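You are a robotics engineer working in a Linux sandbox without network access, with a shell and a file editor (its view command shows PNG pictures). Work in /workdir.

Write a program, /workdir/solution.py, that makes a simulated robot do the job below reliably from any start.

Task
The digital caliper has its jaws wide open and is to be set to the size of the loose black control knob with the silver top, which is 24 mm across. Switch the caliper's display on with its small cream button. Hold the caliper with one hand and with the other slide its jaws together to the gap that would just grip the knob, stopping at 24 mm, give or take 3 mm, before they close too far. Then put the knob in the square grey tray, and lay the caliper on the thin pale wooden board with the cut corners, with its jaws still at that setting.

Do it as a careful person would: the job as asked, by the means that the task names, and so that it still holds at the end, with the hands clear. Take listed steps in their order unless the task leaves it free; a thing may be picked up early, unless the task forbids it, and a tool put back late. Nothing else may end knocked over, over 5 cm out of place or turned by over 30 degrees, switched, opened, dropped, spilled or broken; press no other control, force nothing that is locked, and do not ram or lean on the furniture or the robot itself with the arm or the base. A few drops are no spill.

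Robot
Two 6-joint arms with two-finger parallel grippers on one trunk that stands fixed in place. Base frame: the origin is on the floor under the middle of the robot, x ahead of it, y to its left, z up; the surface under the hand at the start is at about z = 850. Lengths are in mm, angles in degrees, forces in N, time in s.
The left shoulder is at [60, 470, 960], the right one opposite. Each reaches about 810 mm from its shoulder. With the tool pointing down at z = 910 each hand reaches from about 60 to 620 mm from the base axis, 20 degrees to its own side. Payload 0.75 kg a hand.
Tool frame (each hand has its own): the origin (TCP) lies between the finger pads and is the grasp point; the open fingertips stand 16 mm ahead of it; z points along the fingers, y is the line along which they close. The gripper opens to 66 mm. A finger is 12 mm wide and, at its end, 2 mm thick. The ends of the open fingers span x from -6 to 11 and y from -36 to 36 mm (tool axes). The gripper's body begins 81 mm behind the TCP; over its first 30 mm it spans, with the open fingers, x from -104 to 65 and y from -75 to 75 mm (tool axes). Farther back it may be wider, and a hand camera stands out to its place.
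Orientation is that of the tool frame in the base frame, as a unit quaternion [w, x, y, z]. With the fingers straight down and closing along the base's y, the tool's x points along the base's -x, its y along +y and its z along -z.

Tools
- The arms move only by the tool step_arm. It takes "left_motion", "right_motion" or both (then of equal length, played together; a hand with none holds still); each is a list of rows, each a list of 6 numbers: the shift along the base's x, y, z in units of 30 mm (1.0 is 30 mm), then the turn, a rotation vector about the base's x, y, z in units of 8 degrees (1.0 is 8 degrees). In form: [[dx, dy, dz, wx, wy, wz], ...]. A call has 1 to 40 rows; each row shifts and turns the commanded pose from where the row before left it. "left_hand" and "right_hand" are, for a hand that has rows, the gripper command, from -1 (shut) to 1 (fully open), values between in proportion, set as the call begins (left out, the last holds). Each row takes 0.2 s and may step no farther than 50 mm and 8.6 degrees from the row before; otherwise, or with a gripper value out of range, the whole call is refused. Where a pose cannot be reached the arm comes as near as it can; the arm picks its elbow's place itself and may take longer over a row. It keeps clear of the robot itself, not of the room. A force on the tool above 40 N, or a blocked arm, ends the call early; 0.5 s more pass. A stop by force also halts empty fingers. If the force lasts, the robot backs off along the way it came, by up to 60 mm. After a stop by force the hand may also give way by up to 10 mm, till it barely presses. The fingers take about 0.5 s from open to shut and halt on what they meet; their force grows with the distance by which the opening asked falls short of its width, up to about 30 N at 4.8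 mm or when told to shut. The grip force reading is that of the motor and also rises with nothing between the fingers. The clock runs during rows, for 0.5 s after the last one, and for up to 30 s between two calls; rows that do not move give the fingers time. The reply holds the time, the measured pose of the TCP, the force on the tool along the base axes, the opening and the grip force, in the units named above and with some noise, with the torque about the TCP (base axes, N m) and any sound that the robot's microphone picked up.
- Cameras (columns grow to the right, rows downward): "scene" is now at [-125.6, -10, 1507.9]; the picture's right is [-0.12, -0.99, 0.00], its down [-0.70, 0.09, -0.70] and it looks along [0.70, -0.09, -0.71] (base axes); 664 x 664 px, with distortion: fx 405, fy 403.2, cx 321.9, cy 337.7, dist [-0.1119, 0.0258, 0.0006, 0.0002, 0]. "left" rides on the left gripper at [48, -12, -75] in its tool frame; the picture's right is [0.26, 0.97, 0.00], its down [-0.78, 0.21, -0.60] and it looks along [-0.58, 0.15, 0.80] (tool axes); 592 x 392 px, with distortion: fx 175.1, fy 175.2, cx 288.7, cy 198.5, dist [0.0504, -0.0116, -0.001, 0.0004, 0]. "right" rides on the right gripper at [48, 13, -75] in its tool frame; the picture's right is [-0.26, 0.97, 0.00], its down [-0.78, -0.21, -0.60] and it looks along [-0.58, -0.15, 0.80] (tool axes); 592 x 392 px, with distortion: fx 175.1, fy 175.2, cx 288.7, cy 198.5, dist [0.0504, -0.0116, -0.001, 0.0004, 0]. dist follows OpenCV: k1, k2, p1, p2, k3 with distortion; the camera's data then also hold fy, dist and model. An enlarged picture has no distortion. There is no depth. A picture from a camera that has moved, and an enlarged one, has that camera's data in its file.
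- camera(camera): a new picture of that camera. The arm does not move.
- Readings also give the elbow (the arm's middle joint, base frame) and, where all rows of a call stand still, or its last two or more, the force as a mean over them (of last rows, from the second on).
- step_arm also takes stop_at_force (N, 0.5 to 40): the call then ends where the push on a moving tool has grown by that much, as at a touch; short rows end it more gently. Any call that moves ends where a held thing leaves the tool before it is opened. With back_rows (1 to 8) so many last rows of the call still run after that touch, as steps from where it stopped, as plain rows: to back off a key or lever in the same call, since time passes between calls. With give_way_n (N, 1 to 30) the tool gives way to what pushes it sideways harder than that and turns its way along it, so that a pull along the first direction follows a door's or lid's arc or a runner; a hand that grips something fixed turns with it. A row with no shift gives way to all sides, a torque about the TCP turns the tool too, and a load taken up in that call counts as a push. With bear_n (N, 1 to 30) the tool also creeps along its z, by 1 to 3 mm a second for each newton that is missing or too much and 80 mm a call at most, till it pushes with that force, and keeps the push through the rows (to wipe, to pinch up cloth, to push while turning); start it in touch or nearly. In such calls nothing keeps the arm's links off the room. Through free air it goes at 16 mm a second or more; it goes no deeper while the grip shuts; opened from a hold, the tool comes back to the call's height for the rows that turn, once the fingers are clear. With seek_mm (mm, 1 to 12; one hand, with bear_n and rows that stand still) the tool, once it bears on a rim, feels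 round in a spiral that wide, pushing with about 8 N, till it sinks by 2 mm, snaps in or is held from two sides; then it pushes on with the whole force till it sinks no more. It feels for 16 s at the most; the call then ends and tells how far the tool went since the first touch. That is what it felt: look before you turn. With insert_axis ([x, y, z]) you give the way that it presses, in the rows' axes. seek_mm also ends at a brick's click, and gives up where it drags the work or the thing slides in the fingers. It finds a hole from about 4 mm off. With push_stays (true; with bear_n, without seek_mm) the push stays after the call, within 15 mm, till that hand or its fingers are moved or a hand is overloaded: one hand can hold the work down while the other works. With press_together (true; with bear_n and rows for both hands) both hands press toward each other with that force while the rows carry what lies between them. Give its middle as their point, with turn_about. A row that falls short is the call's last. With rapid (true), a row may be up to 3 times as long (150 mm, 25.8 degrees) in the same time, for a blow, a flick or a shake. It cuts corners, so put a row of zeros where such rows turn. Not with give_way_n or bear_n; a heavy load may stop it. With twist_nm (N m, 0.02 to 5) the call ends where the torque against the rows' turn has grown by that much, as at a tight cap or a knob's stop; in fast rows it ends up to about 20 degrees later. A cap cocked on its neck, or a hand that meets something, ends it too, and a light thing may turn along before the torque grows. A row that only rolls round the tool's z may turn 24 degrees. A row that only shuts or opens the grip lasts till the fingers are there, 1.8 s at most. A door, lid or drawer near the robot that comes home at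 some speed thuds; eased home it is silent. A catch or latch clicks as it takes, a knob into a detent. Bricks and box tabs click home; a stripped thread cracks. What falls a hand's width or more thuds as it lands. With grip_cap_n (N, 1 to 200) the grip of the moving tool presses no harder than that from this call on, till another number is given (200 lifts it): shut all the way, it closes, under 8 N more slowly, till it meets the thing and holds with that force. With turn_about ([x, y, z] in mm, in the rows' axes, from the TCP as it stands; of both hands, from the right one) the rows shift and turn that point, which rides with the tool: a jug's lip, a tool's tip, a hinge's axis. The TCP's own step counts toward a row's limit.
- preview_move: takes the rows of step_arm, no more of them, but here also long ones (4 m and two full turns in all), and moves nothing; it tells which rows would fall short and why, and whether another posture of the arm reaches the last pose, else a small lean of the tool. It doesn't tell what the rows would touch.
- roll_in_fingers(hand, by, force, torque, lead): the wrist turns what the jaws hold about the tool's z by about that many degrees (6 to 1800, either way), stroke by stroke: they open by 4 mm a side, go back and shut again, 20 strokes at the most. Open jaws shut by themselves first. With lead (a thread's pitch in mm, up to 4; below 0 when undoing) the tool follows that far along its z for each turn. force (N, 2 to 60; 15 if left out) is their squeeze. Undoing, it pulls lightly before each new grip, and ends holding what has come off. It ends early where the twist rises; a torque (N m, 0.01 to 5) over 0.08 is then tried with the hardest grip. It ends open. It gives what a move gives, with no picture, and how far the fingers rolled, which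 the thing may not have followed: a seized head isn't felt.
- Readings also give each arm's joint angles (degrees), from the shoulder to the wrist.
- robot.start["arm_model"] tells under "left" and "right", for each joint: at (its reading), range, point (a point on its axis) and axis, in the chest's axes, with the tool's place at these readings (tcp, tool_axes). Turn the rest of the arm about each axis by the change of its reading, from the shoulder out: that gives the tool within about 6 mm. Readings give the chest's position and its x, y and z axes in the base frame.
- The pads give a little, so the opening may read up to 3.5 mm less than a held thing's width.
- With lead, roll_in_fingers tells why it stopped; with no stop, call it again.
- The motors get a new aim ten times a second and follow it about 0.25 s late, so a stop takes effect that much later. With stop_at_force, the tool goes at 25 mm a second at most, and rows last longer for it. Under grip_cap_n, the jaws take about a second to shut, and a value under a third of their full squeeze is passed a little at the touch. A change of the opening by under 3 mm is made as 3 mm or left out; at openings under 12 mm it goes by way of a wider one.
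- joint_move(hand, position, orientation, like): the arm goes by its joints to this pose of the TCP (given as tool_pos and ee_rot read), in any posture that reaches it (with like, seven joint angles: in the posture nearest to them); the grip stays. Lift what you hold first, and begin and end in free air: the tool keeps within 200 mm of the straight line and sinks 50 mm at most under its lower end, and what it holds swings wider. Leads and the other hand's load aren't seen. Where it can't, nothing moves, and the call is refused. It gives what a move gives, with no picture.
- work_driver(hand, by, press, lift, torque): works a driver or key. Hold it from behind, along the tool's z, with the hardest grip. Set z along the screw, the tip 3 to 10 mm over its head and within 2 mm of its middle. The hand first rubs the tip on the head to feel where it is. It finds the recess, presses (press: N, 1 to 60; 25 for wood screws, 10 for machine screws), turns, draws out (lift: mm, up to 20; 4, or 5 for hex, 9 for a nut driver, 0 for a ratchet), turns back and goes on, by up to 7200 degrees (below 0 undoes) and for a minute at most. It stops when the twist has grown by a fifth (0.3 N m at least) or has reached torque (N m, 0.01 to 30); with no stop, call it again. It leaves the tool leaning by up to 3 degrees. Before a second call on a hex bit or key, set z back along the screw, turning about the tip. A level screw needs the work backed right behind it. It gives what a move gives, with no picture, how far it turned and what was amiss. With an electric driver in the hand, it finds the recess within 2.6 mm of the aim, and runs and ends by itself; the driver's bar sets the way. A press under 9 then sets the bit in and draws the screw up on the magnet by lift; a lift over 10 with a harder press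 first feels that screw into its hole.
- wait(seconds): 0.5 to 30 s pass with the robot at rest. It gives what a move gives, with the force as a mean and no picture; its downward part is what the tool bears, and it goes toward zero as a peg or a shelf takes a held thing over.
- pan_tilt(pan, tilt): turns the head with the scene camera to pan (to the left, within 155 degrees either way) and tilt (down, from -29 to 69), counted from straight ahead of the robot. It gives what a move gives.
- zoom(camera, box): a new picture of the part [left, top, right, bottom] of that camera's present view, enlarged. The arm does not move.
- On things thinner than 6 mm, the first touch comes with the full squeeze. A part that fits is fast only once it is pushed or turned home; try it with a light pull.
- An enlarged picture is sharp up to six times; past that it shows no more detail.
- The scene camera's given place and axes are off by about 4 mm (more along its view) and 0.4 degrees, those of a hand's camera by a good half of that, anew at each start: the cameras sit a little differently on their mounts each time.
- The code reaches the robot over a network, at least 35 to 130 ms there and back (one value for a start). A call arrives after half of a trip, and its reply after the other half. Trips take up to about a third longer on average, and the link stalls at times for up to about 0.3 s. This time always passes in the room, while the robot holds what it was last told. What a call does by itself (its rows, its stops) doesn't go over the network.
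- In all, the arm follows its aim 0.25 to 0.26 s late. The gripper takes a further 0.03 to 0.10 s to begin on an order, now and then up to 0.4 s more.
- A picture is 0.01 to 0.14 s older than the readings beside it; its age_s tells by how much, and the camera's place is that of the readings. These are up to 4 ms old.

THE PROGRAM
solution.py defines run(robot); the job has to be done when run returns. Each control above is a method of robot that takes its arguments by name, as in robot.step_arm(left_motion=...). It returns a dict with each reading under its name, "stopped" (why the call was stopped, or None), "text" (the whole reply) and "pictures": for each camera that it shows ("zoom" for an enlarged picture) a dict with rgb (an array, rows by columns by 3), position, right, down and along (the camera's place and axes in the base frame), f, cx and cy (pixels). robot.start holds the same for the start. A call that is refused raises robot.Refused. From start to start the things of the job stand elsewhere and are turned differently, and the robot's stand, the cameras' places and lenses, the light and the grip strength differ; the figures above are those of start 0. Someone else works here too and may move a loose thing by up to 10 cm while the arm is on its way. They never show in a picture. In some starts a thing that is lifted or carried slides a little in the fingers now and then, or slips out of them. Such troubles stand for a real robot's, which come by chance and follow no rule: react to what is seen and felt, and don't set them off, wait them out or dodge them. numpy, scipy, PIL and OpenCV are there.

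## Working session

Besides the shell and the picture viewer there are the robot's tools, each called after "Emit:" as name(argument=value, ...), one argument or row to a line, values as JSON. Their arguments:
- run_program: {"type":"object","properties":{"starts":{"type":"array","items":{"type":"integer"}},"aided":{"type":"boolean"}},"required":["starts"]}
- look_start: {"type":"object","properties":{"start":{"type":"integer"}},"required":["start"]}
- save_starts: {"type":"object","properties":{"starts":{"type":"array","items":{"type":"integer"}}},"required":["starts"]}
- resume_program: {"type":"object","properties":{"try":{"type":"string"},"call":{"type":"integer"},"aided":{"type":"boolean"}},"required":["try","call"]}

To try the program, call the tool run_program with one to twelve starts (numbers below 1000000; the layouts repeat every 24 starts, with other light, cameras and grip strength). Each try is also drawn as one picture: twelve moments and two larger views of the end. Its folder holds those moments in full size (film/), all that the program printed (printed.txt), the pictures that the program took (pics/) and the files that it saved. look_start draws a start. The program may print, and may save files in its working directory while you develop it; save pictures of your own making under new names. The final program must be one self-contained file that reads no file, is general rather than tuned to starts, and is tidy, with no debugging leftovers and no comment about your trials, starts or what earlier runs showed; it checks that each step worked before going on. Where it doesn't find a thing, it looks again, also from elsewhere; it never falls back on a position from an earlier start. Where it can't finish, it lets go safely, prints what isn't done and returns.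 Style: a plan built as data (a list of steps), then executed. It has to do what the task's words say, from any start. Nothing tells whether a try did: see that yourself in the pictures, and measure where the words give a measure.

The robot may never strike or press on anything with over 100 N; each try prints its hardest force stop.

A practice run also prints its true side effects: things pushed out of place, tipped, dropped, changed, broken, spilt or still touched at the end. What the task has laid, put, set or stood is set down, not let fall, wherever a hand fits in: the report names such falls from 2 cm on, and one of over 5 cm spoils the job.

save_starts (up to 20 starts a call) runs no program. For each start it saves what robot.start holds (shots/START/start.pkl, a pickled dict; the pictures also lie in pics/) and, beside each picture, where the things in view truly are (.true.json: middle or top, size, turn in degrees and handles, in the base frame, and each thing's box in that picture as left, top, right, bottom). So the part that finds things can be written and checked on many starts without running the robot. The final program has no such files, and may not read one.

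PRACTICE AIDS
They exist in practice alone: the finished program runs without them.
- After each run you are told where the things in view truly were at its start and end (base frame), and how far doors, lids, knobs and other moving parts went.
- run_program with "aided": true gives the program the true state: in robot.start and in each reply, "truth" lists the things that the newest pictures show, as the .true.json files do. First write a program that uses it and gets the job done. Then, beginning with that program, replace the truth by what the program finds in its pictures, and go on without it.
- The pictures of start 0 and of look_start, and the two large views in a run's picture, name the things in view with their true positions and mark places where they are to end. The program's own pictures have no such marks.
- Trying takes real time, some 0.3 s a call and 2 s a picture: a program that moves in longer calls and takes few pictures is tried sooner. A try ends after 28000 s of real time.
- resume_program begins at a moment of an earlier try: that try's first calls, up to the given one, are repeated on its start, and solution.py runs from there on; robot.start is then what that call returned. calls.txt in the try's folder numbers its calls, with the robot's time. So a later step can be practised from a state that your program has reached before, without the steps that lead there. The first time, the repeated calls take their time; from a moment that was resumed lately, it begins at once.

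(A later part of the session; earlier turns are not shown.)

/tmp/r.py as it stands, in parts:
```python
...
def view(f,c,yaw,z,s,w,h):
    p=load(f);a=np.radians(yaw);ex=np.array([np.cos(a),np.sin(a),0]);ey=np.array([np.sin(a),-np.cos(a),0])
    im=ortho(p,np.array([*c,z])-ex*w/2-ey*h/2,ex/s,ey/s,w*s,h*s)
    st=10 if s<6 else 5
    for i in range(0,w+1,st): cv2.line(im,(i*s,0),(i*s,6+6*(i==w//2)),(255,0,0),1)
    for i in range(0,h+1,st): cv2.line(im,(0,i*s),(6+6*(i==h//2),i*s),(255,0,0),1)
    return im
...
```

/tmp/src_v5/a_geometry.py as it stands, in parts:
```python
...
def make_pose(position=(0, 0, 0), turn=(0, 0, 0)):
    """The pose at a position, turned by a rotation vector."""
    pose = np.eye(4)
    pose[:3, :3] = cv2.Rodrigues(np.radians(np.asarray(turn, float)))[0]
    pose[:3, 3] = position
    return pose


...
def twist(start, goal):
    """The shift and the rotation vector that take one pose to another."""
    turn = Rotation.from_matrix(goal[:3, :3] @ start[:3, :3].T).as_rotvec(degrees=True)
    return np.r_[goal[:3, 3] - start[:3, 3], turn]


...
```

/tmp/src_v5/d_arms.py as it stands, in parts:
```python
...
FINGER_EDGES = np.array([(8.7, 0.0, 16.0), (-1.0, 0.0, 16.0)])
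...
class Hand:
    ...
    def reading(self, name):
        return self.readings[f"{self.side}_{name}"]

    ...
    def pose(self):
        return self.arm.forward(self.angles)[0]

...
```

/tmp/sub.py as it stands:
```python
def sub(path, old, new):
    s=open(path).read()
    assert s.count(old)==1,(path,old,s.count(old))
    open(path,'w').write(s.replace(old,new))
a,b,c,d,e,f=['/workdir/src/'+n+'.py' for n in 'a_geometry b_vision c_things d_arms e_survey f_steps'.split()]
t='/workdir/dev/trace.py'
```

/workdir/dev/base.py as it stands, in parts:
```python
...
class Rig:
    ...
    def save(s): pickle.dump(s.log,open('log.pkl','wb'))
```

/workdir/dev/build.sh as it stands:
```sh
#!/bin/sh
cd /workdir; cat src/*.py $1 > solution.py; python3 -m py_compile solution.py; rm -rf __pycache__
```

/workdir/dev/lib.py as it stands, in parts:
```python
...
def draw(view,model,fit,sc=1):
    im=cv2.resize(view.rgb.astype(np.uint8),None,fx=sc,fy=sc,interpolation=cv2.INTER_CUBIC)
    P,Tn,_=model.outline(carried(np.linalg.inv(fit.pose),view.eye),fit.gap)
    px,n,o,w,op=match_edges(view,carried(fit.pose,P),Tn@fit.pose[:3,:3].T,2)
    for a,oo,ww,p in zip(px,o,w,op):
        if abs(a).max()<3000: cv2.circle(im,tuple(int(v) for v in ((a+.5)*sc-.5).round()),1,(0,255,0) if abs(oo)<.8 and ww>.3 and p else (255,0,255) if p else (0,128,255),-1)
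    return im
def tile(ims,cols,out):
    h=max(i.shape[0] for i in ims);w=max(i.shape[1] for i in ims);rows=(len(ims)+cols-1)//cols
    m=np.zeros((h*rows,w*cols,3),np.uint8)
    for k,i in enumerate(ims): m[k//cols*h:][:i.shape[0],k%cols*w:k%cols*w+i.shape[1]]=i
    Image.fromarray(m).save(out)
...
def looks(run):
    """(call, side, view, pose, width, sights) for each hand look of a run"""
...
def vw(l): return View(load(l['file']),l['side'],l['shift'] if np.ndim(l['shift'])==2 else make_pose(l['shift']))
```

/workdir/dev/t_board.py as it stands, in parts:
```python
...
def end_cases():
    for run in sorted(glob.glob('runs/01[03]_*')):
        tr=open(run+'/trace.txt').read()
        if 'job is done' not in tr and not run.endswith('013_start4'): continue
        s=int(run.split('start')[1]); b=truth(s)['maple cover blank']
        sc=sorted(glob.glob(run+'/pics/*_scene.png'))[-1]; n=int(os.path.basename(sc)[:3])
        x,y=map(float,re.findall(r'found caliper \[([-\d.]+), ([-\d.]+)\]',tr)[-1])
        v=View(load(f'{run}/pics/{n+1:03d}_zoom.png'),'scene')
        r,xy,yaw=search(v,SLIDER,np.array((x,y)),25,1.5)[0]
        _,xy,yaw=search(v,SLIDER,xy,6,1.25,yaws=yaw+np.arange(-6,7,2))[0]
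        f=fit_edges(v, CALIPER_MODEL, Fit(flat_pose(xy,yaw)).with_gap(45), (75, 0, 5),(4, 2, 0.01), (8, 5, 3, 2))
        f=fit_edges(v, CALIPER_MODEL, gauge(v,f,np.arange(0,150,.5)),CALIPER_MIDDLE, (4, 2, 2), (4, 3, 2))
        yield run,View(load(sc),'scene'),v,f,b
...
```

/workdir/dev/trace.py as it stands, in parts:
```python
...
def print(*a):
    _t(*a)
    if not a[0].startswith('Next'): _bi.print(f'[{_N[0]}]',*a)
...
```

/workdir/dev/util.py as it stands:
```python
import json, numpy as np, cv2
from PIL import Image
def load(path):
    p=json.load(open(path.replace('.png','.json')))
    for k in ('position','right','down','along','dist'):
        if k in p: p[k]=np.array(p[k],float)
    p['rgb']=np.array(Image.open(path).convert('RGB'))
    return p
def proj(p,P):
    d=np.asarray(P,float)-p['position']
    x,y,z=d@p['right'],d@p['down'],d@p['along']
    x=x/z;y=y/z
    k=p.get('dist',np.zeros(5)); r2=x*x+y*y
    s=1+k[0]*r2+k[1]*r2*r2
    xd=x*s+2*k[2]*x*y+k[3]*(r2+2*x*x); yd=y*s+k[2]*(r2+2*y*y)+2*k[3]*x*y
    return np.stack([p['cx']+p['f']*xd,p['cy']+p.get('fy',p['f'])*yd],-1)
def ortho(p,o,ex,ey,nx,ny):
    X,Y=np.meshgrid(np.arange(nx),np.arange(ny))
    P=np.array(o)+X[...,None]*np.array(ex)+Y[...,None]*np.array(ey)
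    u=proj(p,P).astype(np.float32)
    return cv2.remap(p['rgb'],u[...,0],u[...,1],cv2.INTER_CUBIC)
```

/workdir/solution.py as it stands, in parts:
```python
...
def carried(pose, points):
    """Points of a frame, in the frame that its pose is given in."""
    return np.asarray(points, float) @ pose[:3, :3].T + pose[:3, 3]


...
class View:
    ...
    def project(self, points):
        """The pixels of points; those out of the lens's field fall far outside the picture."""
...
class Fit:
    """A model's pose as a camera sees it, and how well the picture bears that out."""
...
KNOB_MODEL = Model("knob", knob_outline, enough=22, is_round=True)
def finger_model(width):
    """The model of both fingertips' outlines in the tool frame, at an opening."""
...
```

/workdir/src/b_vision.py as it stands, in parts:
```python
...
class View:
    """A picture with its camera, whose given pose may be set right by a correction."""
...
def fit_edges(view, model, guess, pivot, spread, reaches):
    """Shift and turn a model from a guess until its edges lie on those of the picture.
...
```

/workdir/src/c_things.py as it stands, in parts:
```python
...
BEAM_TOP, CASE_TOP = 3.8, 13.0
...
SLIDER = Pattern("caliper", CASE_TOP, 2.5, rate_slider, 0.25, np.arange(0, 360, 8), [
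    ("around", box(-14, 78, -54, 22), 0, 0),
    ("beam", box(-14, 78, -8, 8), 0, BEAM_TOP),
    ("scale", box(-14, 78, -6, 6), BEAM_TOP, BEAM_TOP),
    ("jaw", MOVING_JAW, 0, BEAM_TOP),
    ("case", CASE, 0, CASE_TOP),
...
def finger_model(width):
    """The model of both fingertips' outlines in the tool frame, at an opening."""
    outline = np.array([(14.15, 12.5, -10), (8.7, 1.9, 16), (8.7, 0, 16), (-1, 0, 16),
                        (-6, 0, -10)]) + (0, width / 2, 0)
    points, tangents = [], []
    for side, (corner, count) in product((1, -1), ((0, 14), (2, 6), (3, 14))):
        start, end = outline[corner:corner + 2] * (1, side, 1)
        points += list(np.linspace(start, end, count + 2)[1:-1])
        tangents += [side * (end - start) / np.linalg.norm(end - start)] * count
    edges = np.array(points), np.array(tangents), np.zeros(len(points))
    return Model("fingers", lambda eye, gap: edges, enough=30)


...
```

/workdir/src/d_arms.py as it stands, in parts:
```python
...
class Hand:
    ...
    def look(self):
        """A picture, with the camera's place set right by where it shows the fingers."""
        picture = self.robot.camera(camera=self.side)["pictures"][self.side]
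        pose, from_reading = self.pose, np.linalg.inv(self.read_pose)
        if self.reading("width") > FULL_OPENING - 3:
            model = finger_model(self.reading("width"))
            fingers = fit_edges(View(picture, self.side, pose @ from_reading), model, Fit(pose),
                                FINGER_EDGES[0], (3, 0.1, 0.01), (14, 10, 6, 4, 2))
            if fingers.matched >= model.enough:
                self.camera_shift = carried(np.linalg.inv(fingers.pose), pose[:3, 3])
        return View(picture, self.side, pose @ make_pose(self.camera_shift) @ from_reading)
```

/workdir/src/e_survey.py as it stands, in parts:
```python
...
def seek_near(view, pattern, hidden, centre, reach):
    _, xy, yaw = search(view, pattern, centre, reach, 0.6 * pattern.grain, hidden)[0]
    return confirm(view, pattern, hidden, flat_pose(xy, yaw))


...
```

Emit:
run_program(
  starts=[1035],
  aided=true,
)

```text
start 1035: the program ran to its end; ended at 312 s after 169 calls; force stops 0; side effects: none; picture: runs/031_start1035/film.png
truly, at the start (base frame, mm): digital caliper middle [341.0, -47.0, 853.0], turned -99.0 degrees; caliper slider middle [353.0, -45.0, 857.0], slid to 70.0 (shut 0.0, open 149.0); spare control knob middle [450.0, 50.0, 857.0], turned -90.0 degrees; grey tray top [475.0, 139.0, 854.0], turned -15.0 degrees; maple cover blank middle [264.0, -272.0, 854.0], turned 155.0 degrees; grey tray middle [475.0, 139.0, 862.0], turned -15.0 degrees; soldering jig middle [540.0, -30.0, 864.0], turned -75.0 degrees; pot nut spanner middle [480.0, 275.0, 851.0], turned -88.0 degrees; white guitar pick middle [528.0, 245.0, 851.0], turned -85.0 degrees; orange guitar pick middle [528.0, 285.0, 851.0], turned -121.0 degrees
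truly, at the end (base frame, mm): caliper power button middle [242.0, -244.0, 872.0], slid to -0.0 (shut 0.0, open 1.0); digital caliper middle [269.0, -284.0, 861.0], turned -53.0 degrees; caliper slider middle [248.0, -237.0, 864.0], slid to 23.8 (shut 0.0, open 149.0); spare control knob middle [476.0, 136.0, 861.0], turned -99.0 degrees; grey tray top [475.0, 139.0, 854.0], turned -15.0 degrees; maple cover blank middle [264.0, -271.0, 854.0], turned 155.0 degrees; spare guitar neck middle [505.0, -503.0, 863.0], turned -90.0 degrees; brass wire brush middle [532.0, 469.0, 862.0], turned -97.0 degrees; pot nut spanner middle [480.0, 275.0, 851.0], turned -88.0 degrees; kitchen scale tare button middle [594.0, -475.0, 869.0], slid to -0.0 (shut 0.0, open 2.0); orange guitar pick middle [528.0, 285.0, 851.0], turned -121.0 degrees; yoghurt cup middle [584.0, 545.0, 877.0], turned -160.0 degrees; long fret stone middle [575.0, -585.0, 856.0], turned -86.0 degrees; plastic template middle [308.0, 610.0, 731.0], turned -90.0 degrees; white guitar pick middle [528.0, 245.0, 851.0], turned -85.0 degrees; white plastic strip middle [278.0, 686.0, 730.0], turned -90.0 degrees
truly, parts that move: caliper slider slides from 0 (shut) to 149 (open) mm: 70 at the start, 23.8 to 71.9 on the way, 23.8 at the end; kitchen scale tare button slides from 0 (shut) to 2 (open) mm: -0 at the start, -0 to -0 on the way, -0 at the end; caliper power button slides from 0 (shut) to 1 (open) mm: -0 at the start, -0 to 0.6 on the way, -0 at the end; amplifier volume knob turns from 0 (shut) to 300 (open) degrees: 0 at the start, 0 to 0 on the way, 0 at the end; filter pointer knob turns from 0 (shut) to 150 (open) degrees: 135 at the start, 135 to 135 on the way, 135 at the end
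[121] Beginning again: the caliper is not where it was.
[169] The job is done.
calls 169 real 373
```

```bash
cd /workdir; cp /tmp/solution_030.py solution.py; awk '/put the knob/{p=1} /lay the caliper/{p=0} p' runs/031_start1035/trace.txt | head -40 | cut -c1-170; grep -n "left look\|offsets" runs/031_start1035/trace.txt | cut -c1-150; cat > /tmp/v.py <<'E'
import sys; sys.path.insert(0,'/workdir/dev')
from lib import *
L=[l for l in looks('runs/031_start1035') if l['side']=='left'][-5:]
ims=[]
for l in L:
    v=vw(l); fm=finger_model(l['width'])
    im=draw(v,fm,Fit(l['pose']),3)
    for s in l['sights']:
        if s[3] is not None:
            P,_,_=KNOB_MODEL.outline(carried(np.linalg.inv(s[3]),v.eye),0); last=s[3]
    P,_,_=KNOB_MODEL.outline(carried(np.linalg.inv(last),v.eye),0)
    for a in v.project(carried(last,P)): cv2.circle(im,tuple(int(q) for q in ((a+.5)*3-.5).round()),1,(255,255,0),-1)
    ims.append(im[3*90:3*250,3*190:3*390])
tile(ims,3,'/tmp/v.png')
E
python3 /tmp/v.py
```

```text
Next: put the knob in the tray.
 [79] left move [458.0, 44.0, 962.0] hd 103 err [-6.2, -4.1, -19.0] [1.5, 2.1, 0.3] F [-23.0, 25.0, -8.0] w 65.6
 [80] left move [458.0, 44.0, 917.0] hd 103 err [-1.5, 0.7, 2.0] [-0.1, -0.1, -0.6] F [23.0, -24.0, 4.0] w 65.6
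 [81] left look shift [0.0, 0.0, 0.0]
    sight knob moved [-6.4, -5.4, 0.8] tilt [-0.0, 0.0] yaw -0.0 z 0.8 gap 0.0 45 0.83
    offsets [-0.6, 1.1, -0.6, 2.5, -2.5, -2.4] left [-1.0, -0.6, 0.0, 0.2, -0.2, 0.1]
 [82] left open_to 43 -> 42.8 0.1 [462.3, 49.9, 917.1] [24.0, -25.0, 4.0]
 [83] left move [457.0, 44.0, 891.0] hd 103 err [0.2, 0.4, -0.3] [-0.2, -0.2, 0.0] F [4.0, -5.0, 6.0] w 42.8
 [84] left look shift [0.0, 0.0, 0.0]
    sight knob moved [-0.4, 0.8, 0.6] tilt [0.2, -0.2] yaw 0.1 z 0.6 gap 0.0 41 0.82
 [85] left move [457.0, 44.0, 878.0] hd 103 err [-0.1, 0.7, -0.1] [-0.2, -0.3, -0.2] F [4.0, -4.0, 6.0] w 42.8
 [86]   sink [-0.4, 0.8, 4.1] F [-0.0, 1.0, 4.0] 42.8
 [87]   sink [-0.3, 0.6, 2.2] F [-2.0, 1.0, 5.0] 42.8
 [88]   sink [-0.6, 0.9, -2.3] F [-12.0, 15.0, -0.0] 42.8
 [89] left look shift [0.0, 0.0, 0.0]
 [90] left open_to 0 -> 17.6 33.3 [455.2, 45.6, 869.9] [-18.0, 20.0, 1.0]
 [91] left look shift [0.0, 0.0, 0.0]
 [92] left move [455.0, 46.0, 908.0] hd 103 err [-0.3, 0.3, -0.6] [0.4, 0.3, 0.3] F [-2.0, 3.0, -9.0] w 17.6
 [93] left move [469.0, 90.0, 908.0] hd 103 err [-1.2, -2.6, 0.6] [0.1, -0.1, -0.2] F [21.0, -21.0, 0.0] w 17.6
 [94] left move [483.0, 134.0, 910.0] hd 103 err [1.6, 0.2, 0.7] [0.1, 0.3, -0.0] F [21.0, -17.0, 1.0] w 17.6
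 [95] left look shift [0.0, 0.0, 0.0]
    tray shift (0, 0, 0)
 [96] left move [483.0, 134.0, 889.0] hd 103 err [-1.2, 2.1, 0.9] [-0.0, 0.1, -0.0] F [4.0, -3.0, 5.0] w 17.6
 [97]   sink [-1.9, 1.7, 9.7] F [-7.0, 6.0, 0.0] 17.6
 [98]   sink [-2.2, 1.5, 6.6] F [-14.0, 12.0, 0.0] 17.6
 [99]   sink [-0.2, 0.0, 4.3] F [-18.0, 13.0, -2.0] 17.6
 [100]   sink [0.1, -0.3, 3.5] F [-12.0, 10.0, 0.0] 17.6
 [101]   sink [0.9, -0.8, 3.2] F [-3.0, 3.0, 4.0] 17.6
 [102]   sink [1.2, -1.1, 2.9] F [3.0, -2.0, 5.0] 17.6
 [103]   sink [0.3, -0.5, -0.1] F [6.0, -4.0, 4.0] 17.6
 [104]   sink [0.1, -0.5, -1.0] F [12.0, -9.0, 8.0] 17.6
 [105]   sink [0.4, -0.8, -1.4] F [12.0, -9.0, 10.0] 17.6
 [105] left touched err [0.4, -0.8, -1.4] [0.0, 0.1, -0.1] F [12.0, -9.0, 10.0]
 [106] left open_to 38 -> 37.6 0.0 [483.9, 133.5, 874.5] [-4.0, 3.0, -0.0]
 [107] left move [484.0, 133.0, 910.0] hd 103 err [-0.6, 0.2, -1.6] [0.0, -0.0, 0.1] F [-2.0, 1.0, -8.0] w 37.6
 [108] left move [483.0, 134.0, 958.0] hd 103 err [1.8, -1.1, 2.5] [-0.1, -0.2, 0.0] F [-2.0, 2.0, -10.0] w 37.6
 [109] left move [304.0, 442.0, 1061.0] hd 180 err [0.9, 1.9, 5.9] [-0.2, -2.5, 0.1] F [12.0, -2.0, 6.0] w 37.6
 [110] left open_to 66 -> 65.6 0.1 [304.7, 443.9, 1067.0] [-2.0, 1.0, -3.0]
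    rating caliper 0.56 [371.0, 28.0]
 [112] found caliper [371.2, 28.5] -100 scene 
10: [8] left look shift [0.0, 0.0, 0.0]
12:    offsets [-0.2, 0.8, -0.3, 1.0, -2.1, -0.3] left [-1.9, 2.4, 0.3, -0.2, -0.4, 0.1]
15: [11] left look shift [0.0, 0.0, 0.0]
42:    offsets [-1.1, -0.4, 0.2, 3.1, -1.0, 2.2] left [-0.4, 2.9, -0.1, -0.9, -0.2, 0.1]
59: [46] left look shift [0.0, 0.0, 0.0]
61:    offsets [-0.0, 1.0, -0.6, 2.7, -2.4, -1.8] left [-0.6, 0.8, 0.1, 0.2, -0.2, 0.3]
64: [49] left look shift [0.0, 0.0, 0.0]
74: [58] left look shift [0.0, 0.0, 0.0]
76: [60] left look shift [0.0, 0.0, 0.0]
78: [62] left look shift [0.0, 0.0, 0.0]
80: [64] left look shift [0.0, 0.0, 0.0]
103: [81] left look shift [0.0, 0.0, 0.0]
105:    offsets [-0.6, 1.1, -0.6, 2.5, -2.5, -2.4] left [-1.0, -0.6, 0.0, 0.2, -0.2, 0.1]
108: [84] left look shift [0.0, 0.0, 0.0]
114: [89] left look shift [0.0, 0.0, 0.0]
116: [91] left look shift [0.0, 0.0, 0.0]
120: [95] left look shift [0.0, 0.0, 0.0]
153:    offsets [-1.5, -0.5, 0.7, 4.1, -1.1, 1.3] left [0.2, 2.1, 0.1, -0.8, -0.0, -0.2]
176:    offsets [-1.6, -0.6, 1.0, 4.4, -1.5, 1.0] left [0.3, 1.2, 0.1, -0.4, 0.1, -0.1]
```

View /tmp/v.png

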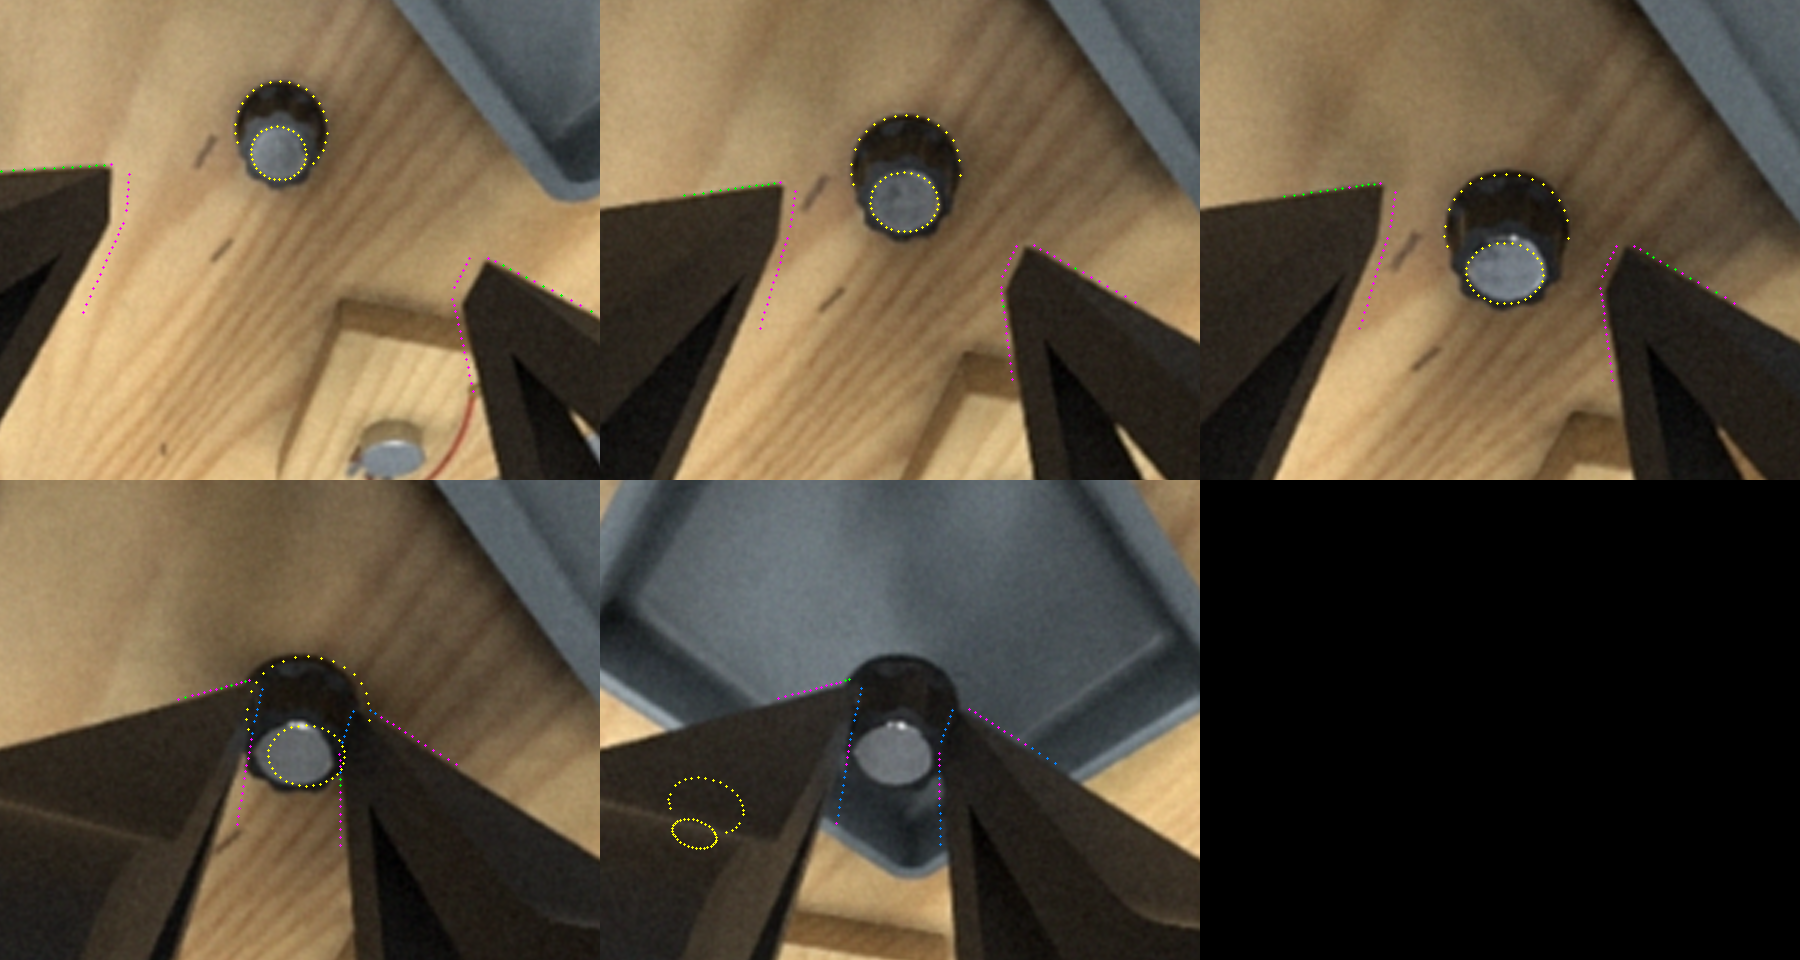

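```bash
cd /workdir; cat > /tmp/f1.py <<'E'
import sys; sys.path.insert(0,'/workdir/dev')
from lib import *
MOUNT={'left':([48,-12,-75],[0.26,0.97,0],[-0.78,0.21,-0.60],[-0.58,0.15,0.80]),'right':([48,13,-75],[-0.26,0.97,0],[-0.78,-0.21,-0.6],[-0.58,-0.15,0.8])}
print(json.load(open('runs/030_start1035/pics/104_left.json')))
L=[l for l in looks('runs/031_start1035') if l['width']>63]
ims=[]
for l in L:
    v=vw(l); pose=l['pose']@make_pose() ; fm=finger_model(l['width'])
    if l['side']=='right': continue
    for spread in ((3,.1,.01),(6,.1,.01),(6,1,.01)):
        f=fit_edges(v,fm,Fit(pose),FINGER_EDGES[0],spread,(14,10,6,4,2))
        print(l['file'][-12:],spread,f.matched,round(f.support,2),carried(np.linalg.inv(f.pose),pose[:3,3]).round(1),(twist(np.eye(4),np.linalg.inv(pose)@f.pose)[3:]).round(1))
        ims.append(draw(v,fm,f,3)[3*120:3*250,3*170:3*410])
tile(ims,3,'/tmp/v.png')
E
python3 /tmp/f1.py
```

```text
{'position': [432.0, 106.6, 992.8], 'right': [0.874, 0.486, -0.0039], 'down': [0.3648, -0.6508, 0.6658], 'along': [0.3211, -0.5834, -0.746], 'f': 175.1, 'cx': 288.7, 'cy': 198.5, 'fy': 175.2, 'dist': [0.0504, -0.0116, -0.001, 0.0004, 0], 'model': 'radial', 'age_s': 0.021}
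010_left.png (3, 0.1, 0.01) 23 0.34 [-0.6 -0.9  0.4] [-0. -0. -0.]
010_left.png (6, 0.1, 0.01) 53 0.8 [-2.4  1.3  7.6] [-0.  0. -0.]
010_left.png (6, 1, 0.01) 50 0.76 [-2.4  1.4  7.7] [-0.4  0.  -0.3]
058_left.png (3, 0.1, 0.01) 26 0.38 [-0.4 -0.8  0.5] [-0.  0. -0.]
058_left.png (6, 0.1, 0.01) 55 0.85 [-2.1  1.3  7.3] [-0.  0. -0.]
058_left.png (6, 1, 0.01) 50 0.77 [-2.1  1.3  7.3] [-0.3  0.1 -0.2]
101_left.png (3, 0.1, 0.01) 23 0.34 [-0.4 -1.2  0.3] [-0.  0. -0.]
101_left.png (6, 0.1, 0.01) 55 0.81 [-2.2  1.1  7.7] [-0.  0. -0.]
101_left.png (6, 1, 0.01) 58 0.85 [-2.2  1.2  7.7] [-0.4  0.1 -0.2]
```

View /tmp/v.png

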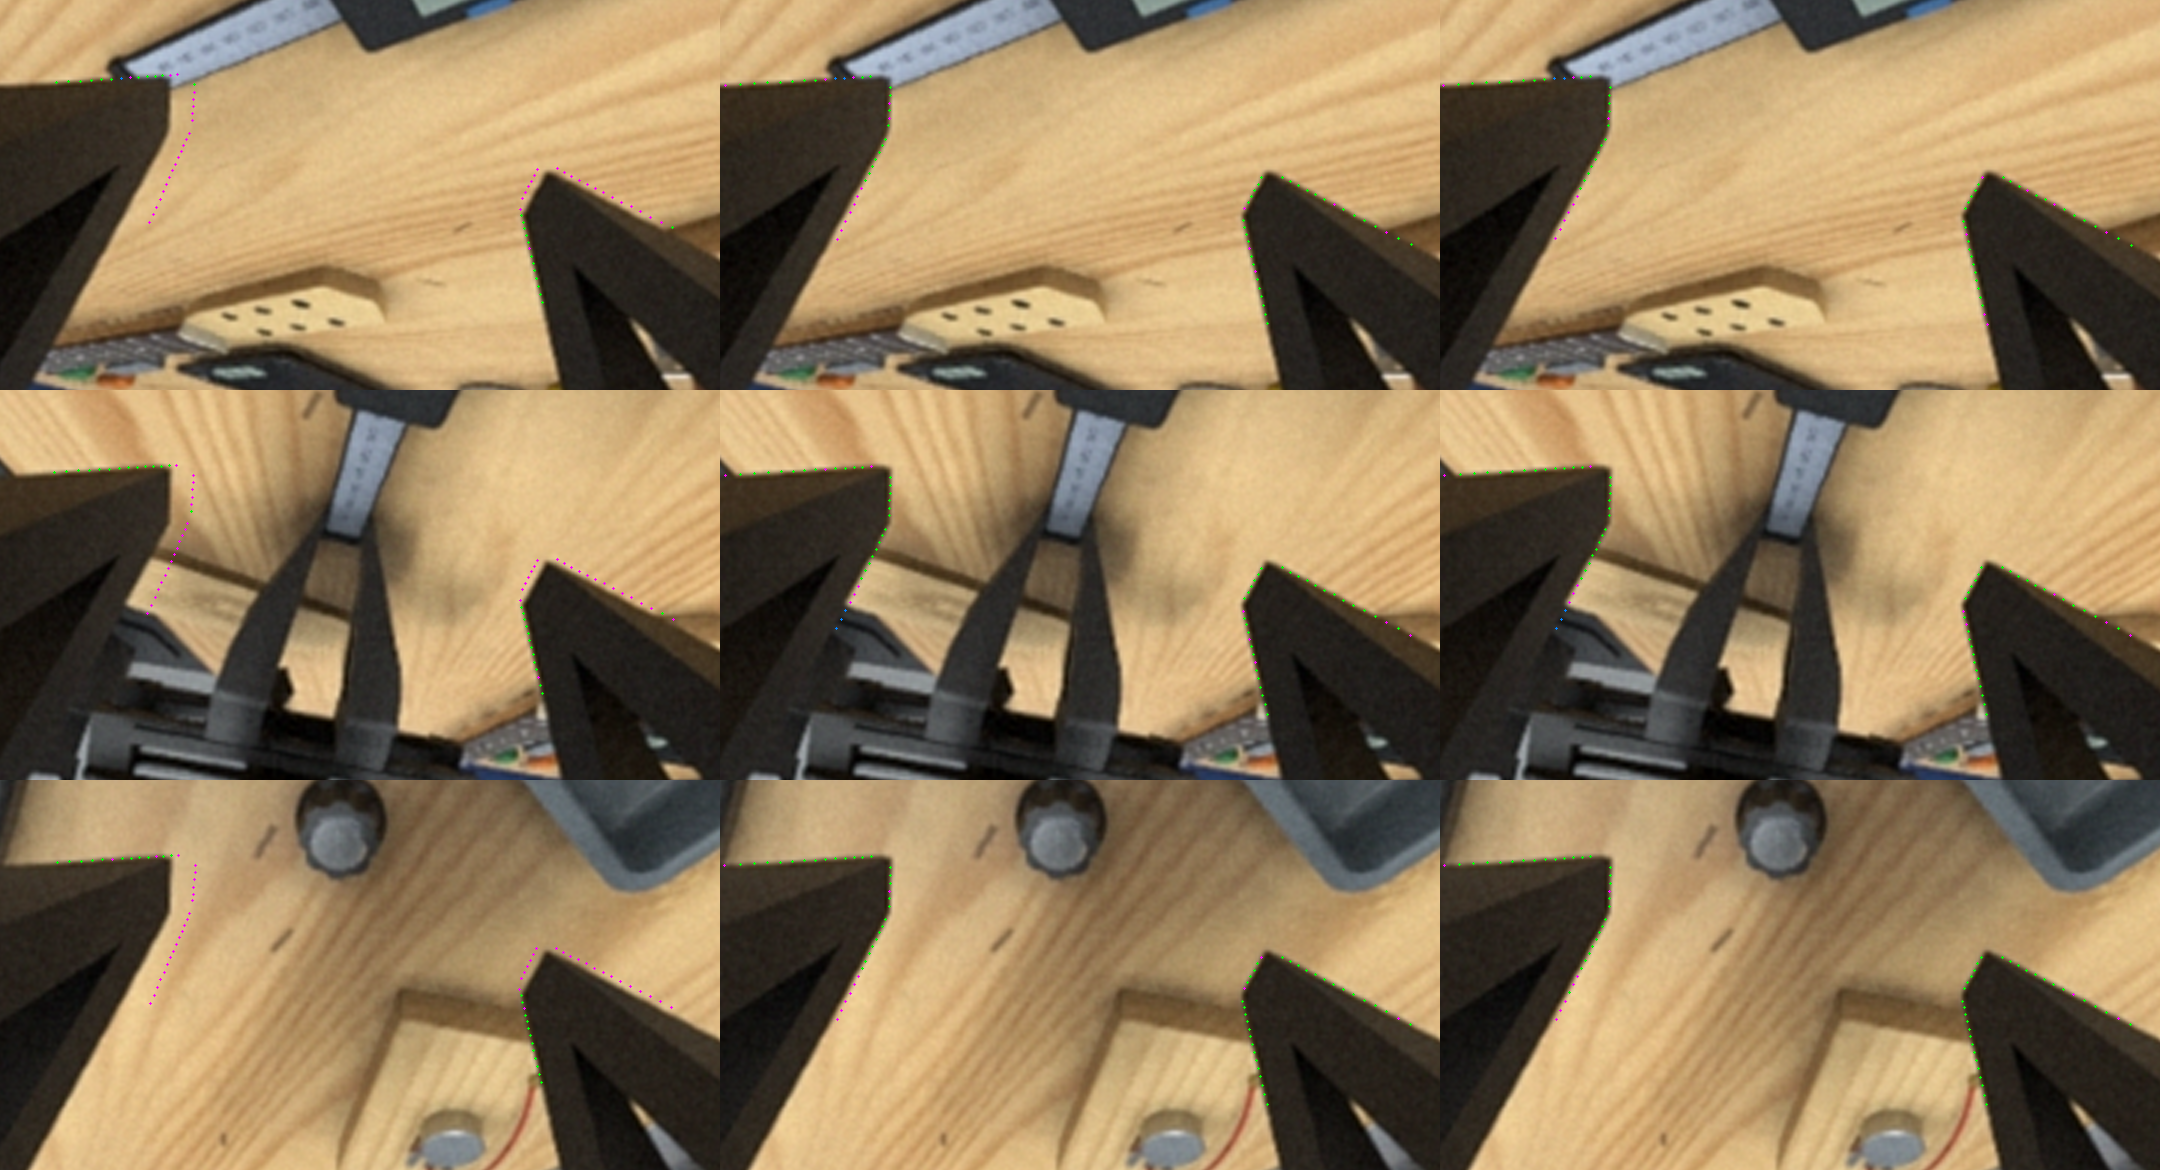

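```bash
cd /workdir; cat > /tmp/f2.py <<'E'
import sys; sys.path.insert(0,'/workdir/dev')
from lib import *
rng=np.random.default_rng(int(sys.argv[1]))
def old(view,model,pose): return fit_edges(view,model,Fit(pose),FINGER_EDGES[0],(3,.1,.01),(14,10,6,4,2))
def wide(view,model,pose): return fit_edges(view,model,Fit(pose),FINGER_EDGES[0],(8,.1,.01),(14,10,6,4,2))
def multi(view,model,pose):
    return max((fit_edges(view,model,Fit(make_pose(d*view.axes[2])@pose),FINGER_EDGES[0],(6,.1,.01),(14,10,6,4,2)) for d in (-7,0,7)),key=lambda f:f.matched)
res=[]; seen=set()
runs=sorted(glob.glob('runs/0*_start*/log.pkl'),reverse=True)
runs=[os.path.dirname(r) for r in runs if int(r[5:8])>=13]
for run in runs:
    st=run.split('start')[1]
    if st in seen or int(st)%2!=int(sys.argv[1]): continue
    try: L=[l for l in looks(run) if l['width']>63 and np.ndim(l['shift'])==2]
    except Exception: continue
    if L: seen.add(st)
    for side in ('left','right'):
        ls=[l for l in L if l['side']==side][:3]
        if not ls: continue
        rows=[]
        for l in ls:
            p=load(l['file']); v=View(p,side,l['shift']); pose=l['pose']; fm=finger_model(l['width'])
            ref=multi(v,fm,pose)
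            for k in range(4):
                e=rng.normal(size=3)*(2.5,2.5,6)
                w=View(p,side,make_pose(e@v.axes)@pose@np.linalg.inv(ref.pose)@l['shift'])
                row=[np.linalg.norm(e),ref.matched]
                for fn in (old,wide,multi):
                    f=fn(w,fm,pose); row+=[np.linalg.norm(f.pose[:3,3]-pose[:3,3]-e@v.axes),f.matched]
                res.append(row)
            rows.append((ref.matched,(pose[:3,:3].T@(ref.pose[:3,3]-pose[:3,3])).round(1).tolist()))
        if max(np.abs(r[1]).max() for r in rows)>1.0 or min(r[0] for r in rows)<42: print(run,side,rows)
np.save(f'/tmp/f2_{sys.argv[1]}.npy',np.array(res))
E
time (python3 /tmp/f2.py 0 & python3 /tmp/f2.py 1; wait); python3 - <<'E'
import numpy as np
R=np.vstack([np.load(f'/tmp/f2_{i}.npy') for i in (0,1)]); print(len(R),'ref matched',np.percentile(R[:,1],[0,2,10,50]))
for n,c in (('old',2),('wide',4),('multi',6)):
    bad=R[:,c]>1.5
    print(n,'bad',bad.sum(),'accepted bad',(bad&(R[:,c+1]>=30)).sum(),'matched of bad',np.percentile(R[bad,c+1],[50,90,100]) if bad.any() else '', 'smallest failing error',R[bad,0].min() if bad.any() else '','good matched min',R[~bad,c+1].min())
E
```

```text
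runs/015_start22 right [(50, [0.4, 0.2, -1.4]), (51, [0.3, 0.2, -1.1])]
runs/031_start1035 left [(53, [2.4, -1.3, -7.6]), (55, [2.1, -1.2, -7.4]), (59, [2.2, -1.1, -7.8])]
runs/026_start3 left [(52, [0.3, -0.4, -1.2])]
runs/024_start5 left [(47, [0.8, -0.3, -2.6]), (52, [0.5, -0.2, -1.8])]
runs/023_start1019 right [(63, [0.0, 0.0, -0.2]), (58, [0.0, 0.1, -0.8]), (62, [0.6, 0.7, -2.3])]
runs/018_start19 right [(54, [0.3, 0.1, -0.9]), (50, [0.2, 0.1, -0.6]), (51, [0.3, 0.2, -1.1])]
runs/015_start23 left [(55, [0.1, -0.0, -0.3]), (53, [0.4, -0.4, -1.4]), (53, [0.2, -0.2, -0.8])]
452 ref matched [43. 47. 51. 55.]
old bad 114 accepted bad 40 matched of bad [27.  41.7 56. ] smallest failing error 4.645618753153178 good matched min 37.0
wide bad 14 accepted bad 8 matched of bad [31.  43.7 45. ] smallest failing error 7.170983718494466 good matched min 39.0
multi bad 3 accepted bad 2 matched of bad [51. 51. 51.] smallest failing error 7.550591180987798 good matched min 42.0
real	0m25.001s
user	0m29.385s
sys	0m0.638s
```

```bash
cd /workdir; cat > /tmp/e4.py <<'E'
exec(open('/tmp/sub.py').read())
sub(d,'''            model = finger_model(self.reading("width"))
            fingers = fit_edges(View(picture, self.side, pose @ from_reading), model, Fit(pose),
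                                FINGER_EDGES[0], (3, 0.1, 0.01), (14, 10, 6, 4, 2))
''','''            model = finger_model(self.reading("width"))
            view = View(picture, self.side, pose @ from_reading)
            fits = [fit_edges(view, model, Fit(make_pose(depth * view.axes[2]) @ pose),
                              FINGER_EDGES[0], (6, 0.1, 0.01), (14, 10, 6, 4, 2))
                    for depth in (0, -7, 7)]
            fingers = max(fits, key=lambda fit: fit.matched)
''')
sub(c,'lambda eye, gap: edges, enough=30)','lambda eye, gap: edges, enough=36)')
E
python3 /tmp/e4.py
cat > /tmp/g1.py <<'E'
import sys; sys.path.insert(0,'/workdir/dev')
from lib import *
rows=[]
for run in sorted(g for n in (28,29,30) for g in glob.glob(f'runs/0{n}_*')):
    fs=sorted(glob.glob(run+'/pics/*.png'),key=lambda f:int(os.path.basename(f).split('_')[0]))
    fs=[f for f in fs if not os.path.basename(f).startswith('000')]
    sc=[i for i,f in enumerate(fs) if f.endswith('scene.png')]
    nxt=open(run+'/printed.txt').read().split('\n'); 
    steps=[l for l in nxt if l.startswith('Next')]
    k=[i for i,l in enumerate(steps) if 'put the knob' in l][0]
    ims=[]
    for i in (sc[k],sc[-1]):
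        v=View(load(fs[i+1]),'scene')
        ray=v.axes[2]+((v.size/2-v.middle)/v.focal)@v.axes[:2]
        c=(v.eye+ray*(850-v.eye[2])/ray[2])[:2]
        s=seek_near(v,SLIDER,(),c,25)
        if s is None: ims.append(np.zeros((48,120,3),np.uint8)); continue
        x,y=np.meshgrid(np.linspace(6,46,120),np.linspace(9,-7,48))
        px=v.project(carried(s.pose,np.dstack([x,y,np.full_like(x,CASE_TOP)]))).astype(np.float32)
        ims.append(cv2.remap(v.rgb,px[...,0],px[...,1],cv2.INTER_CUBIC).clip(0,255).astype(np.uint8))
    lab=np.zeros((48,60,3),np.uint8); cv2.putText(lab,run[-4:],(4,30),0,.6,(255,255,0),1)
    rows.append(np.pad(np.hstack([lab]+ims),((0,4),(0,20),(0,0))))
tile(rows,4,'/tmp/v.png')
E
python3 /tmp/g1.py
```

```text
(no output)
```

View /tmp/v.png

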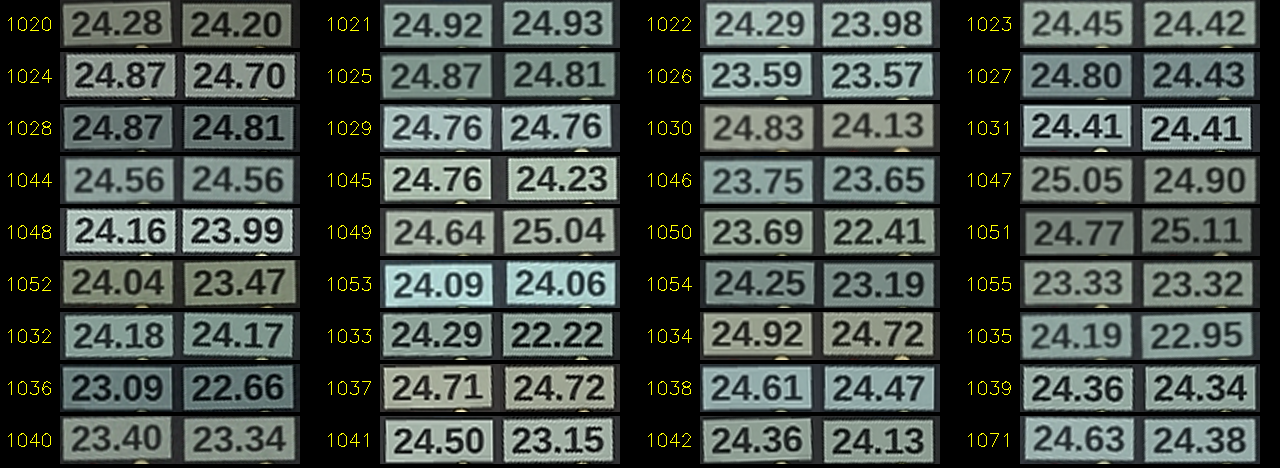

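```bash
cd /workdir; dev/build.sh; cp solution.py /tmp/solution_032.py; diff /tmp/solution_030.py solution.py; awk 'length>100{print FILENAME": "FNR}' solution.py
```

```text
490c490
<     return Model("fingers", lambda eye, gap: edges, enough=30)
---
>     return Model("fingers", lambda eye, gap: edges, enough=36)
779,780c779,783
<             fingers = fit_edges(View(picture, self.side, pose @ from_reading), model, Fit(pose),
<                                 FINGER_EDGES[0], (3, 0.1, 0.01), (14, 10, 6, 4, 2))
---
>             view = View(picture, self.side, pose @ from_reading)
>             fits = [fit_edges(view, model, Fit(make_pose(depth * view.axes[2]) @ pose),
>                               FINGER_EDGES[0], (6, 0.1, 0.01), (14, 10, 6, 4, 2))
>                     for depth in (0, -7, 7)]
>             fingers = max(fits, key=lambda fit: fit.matched)
```

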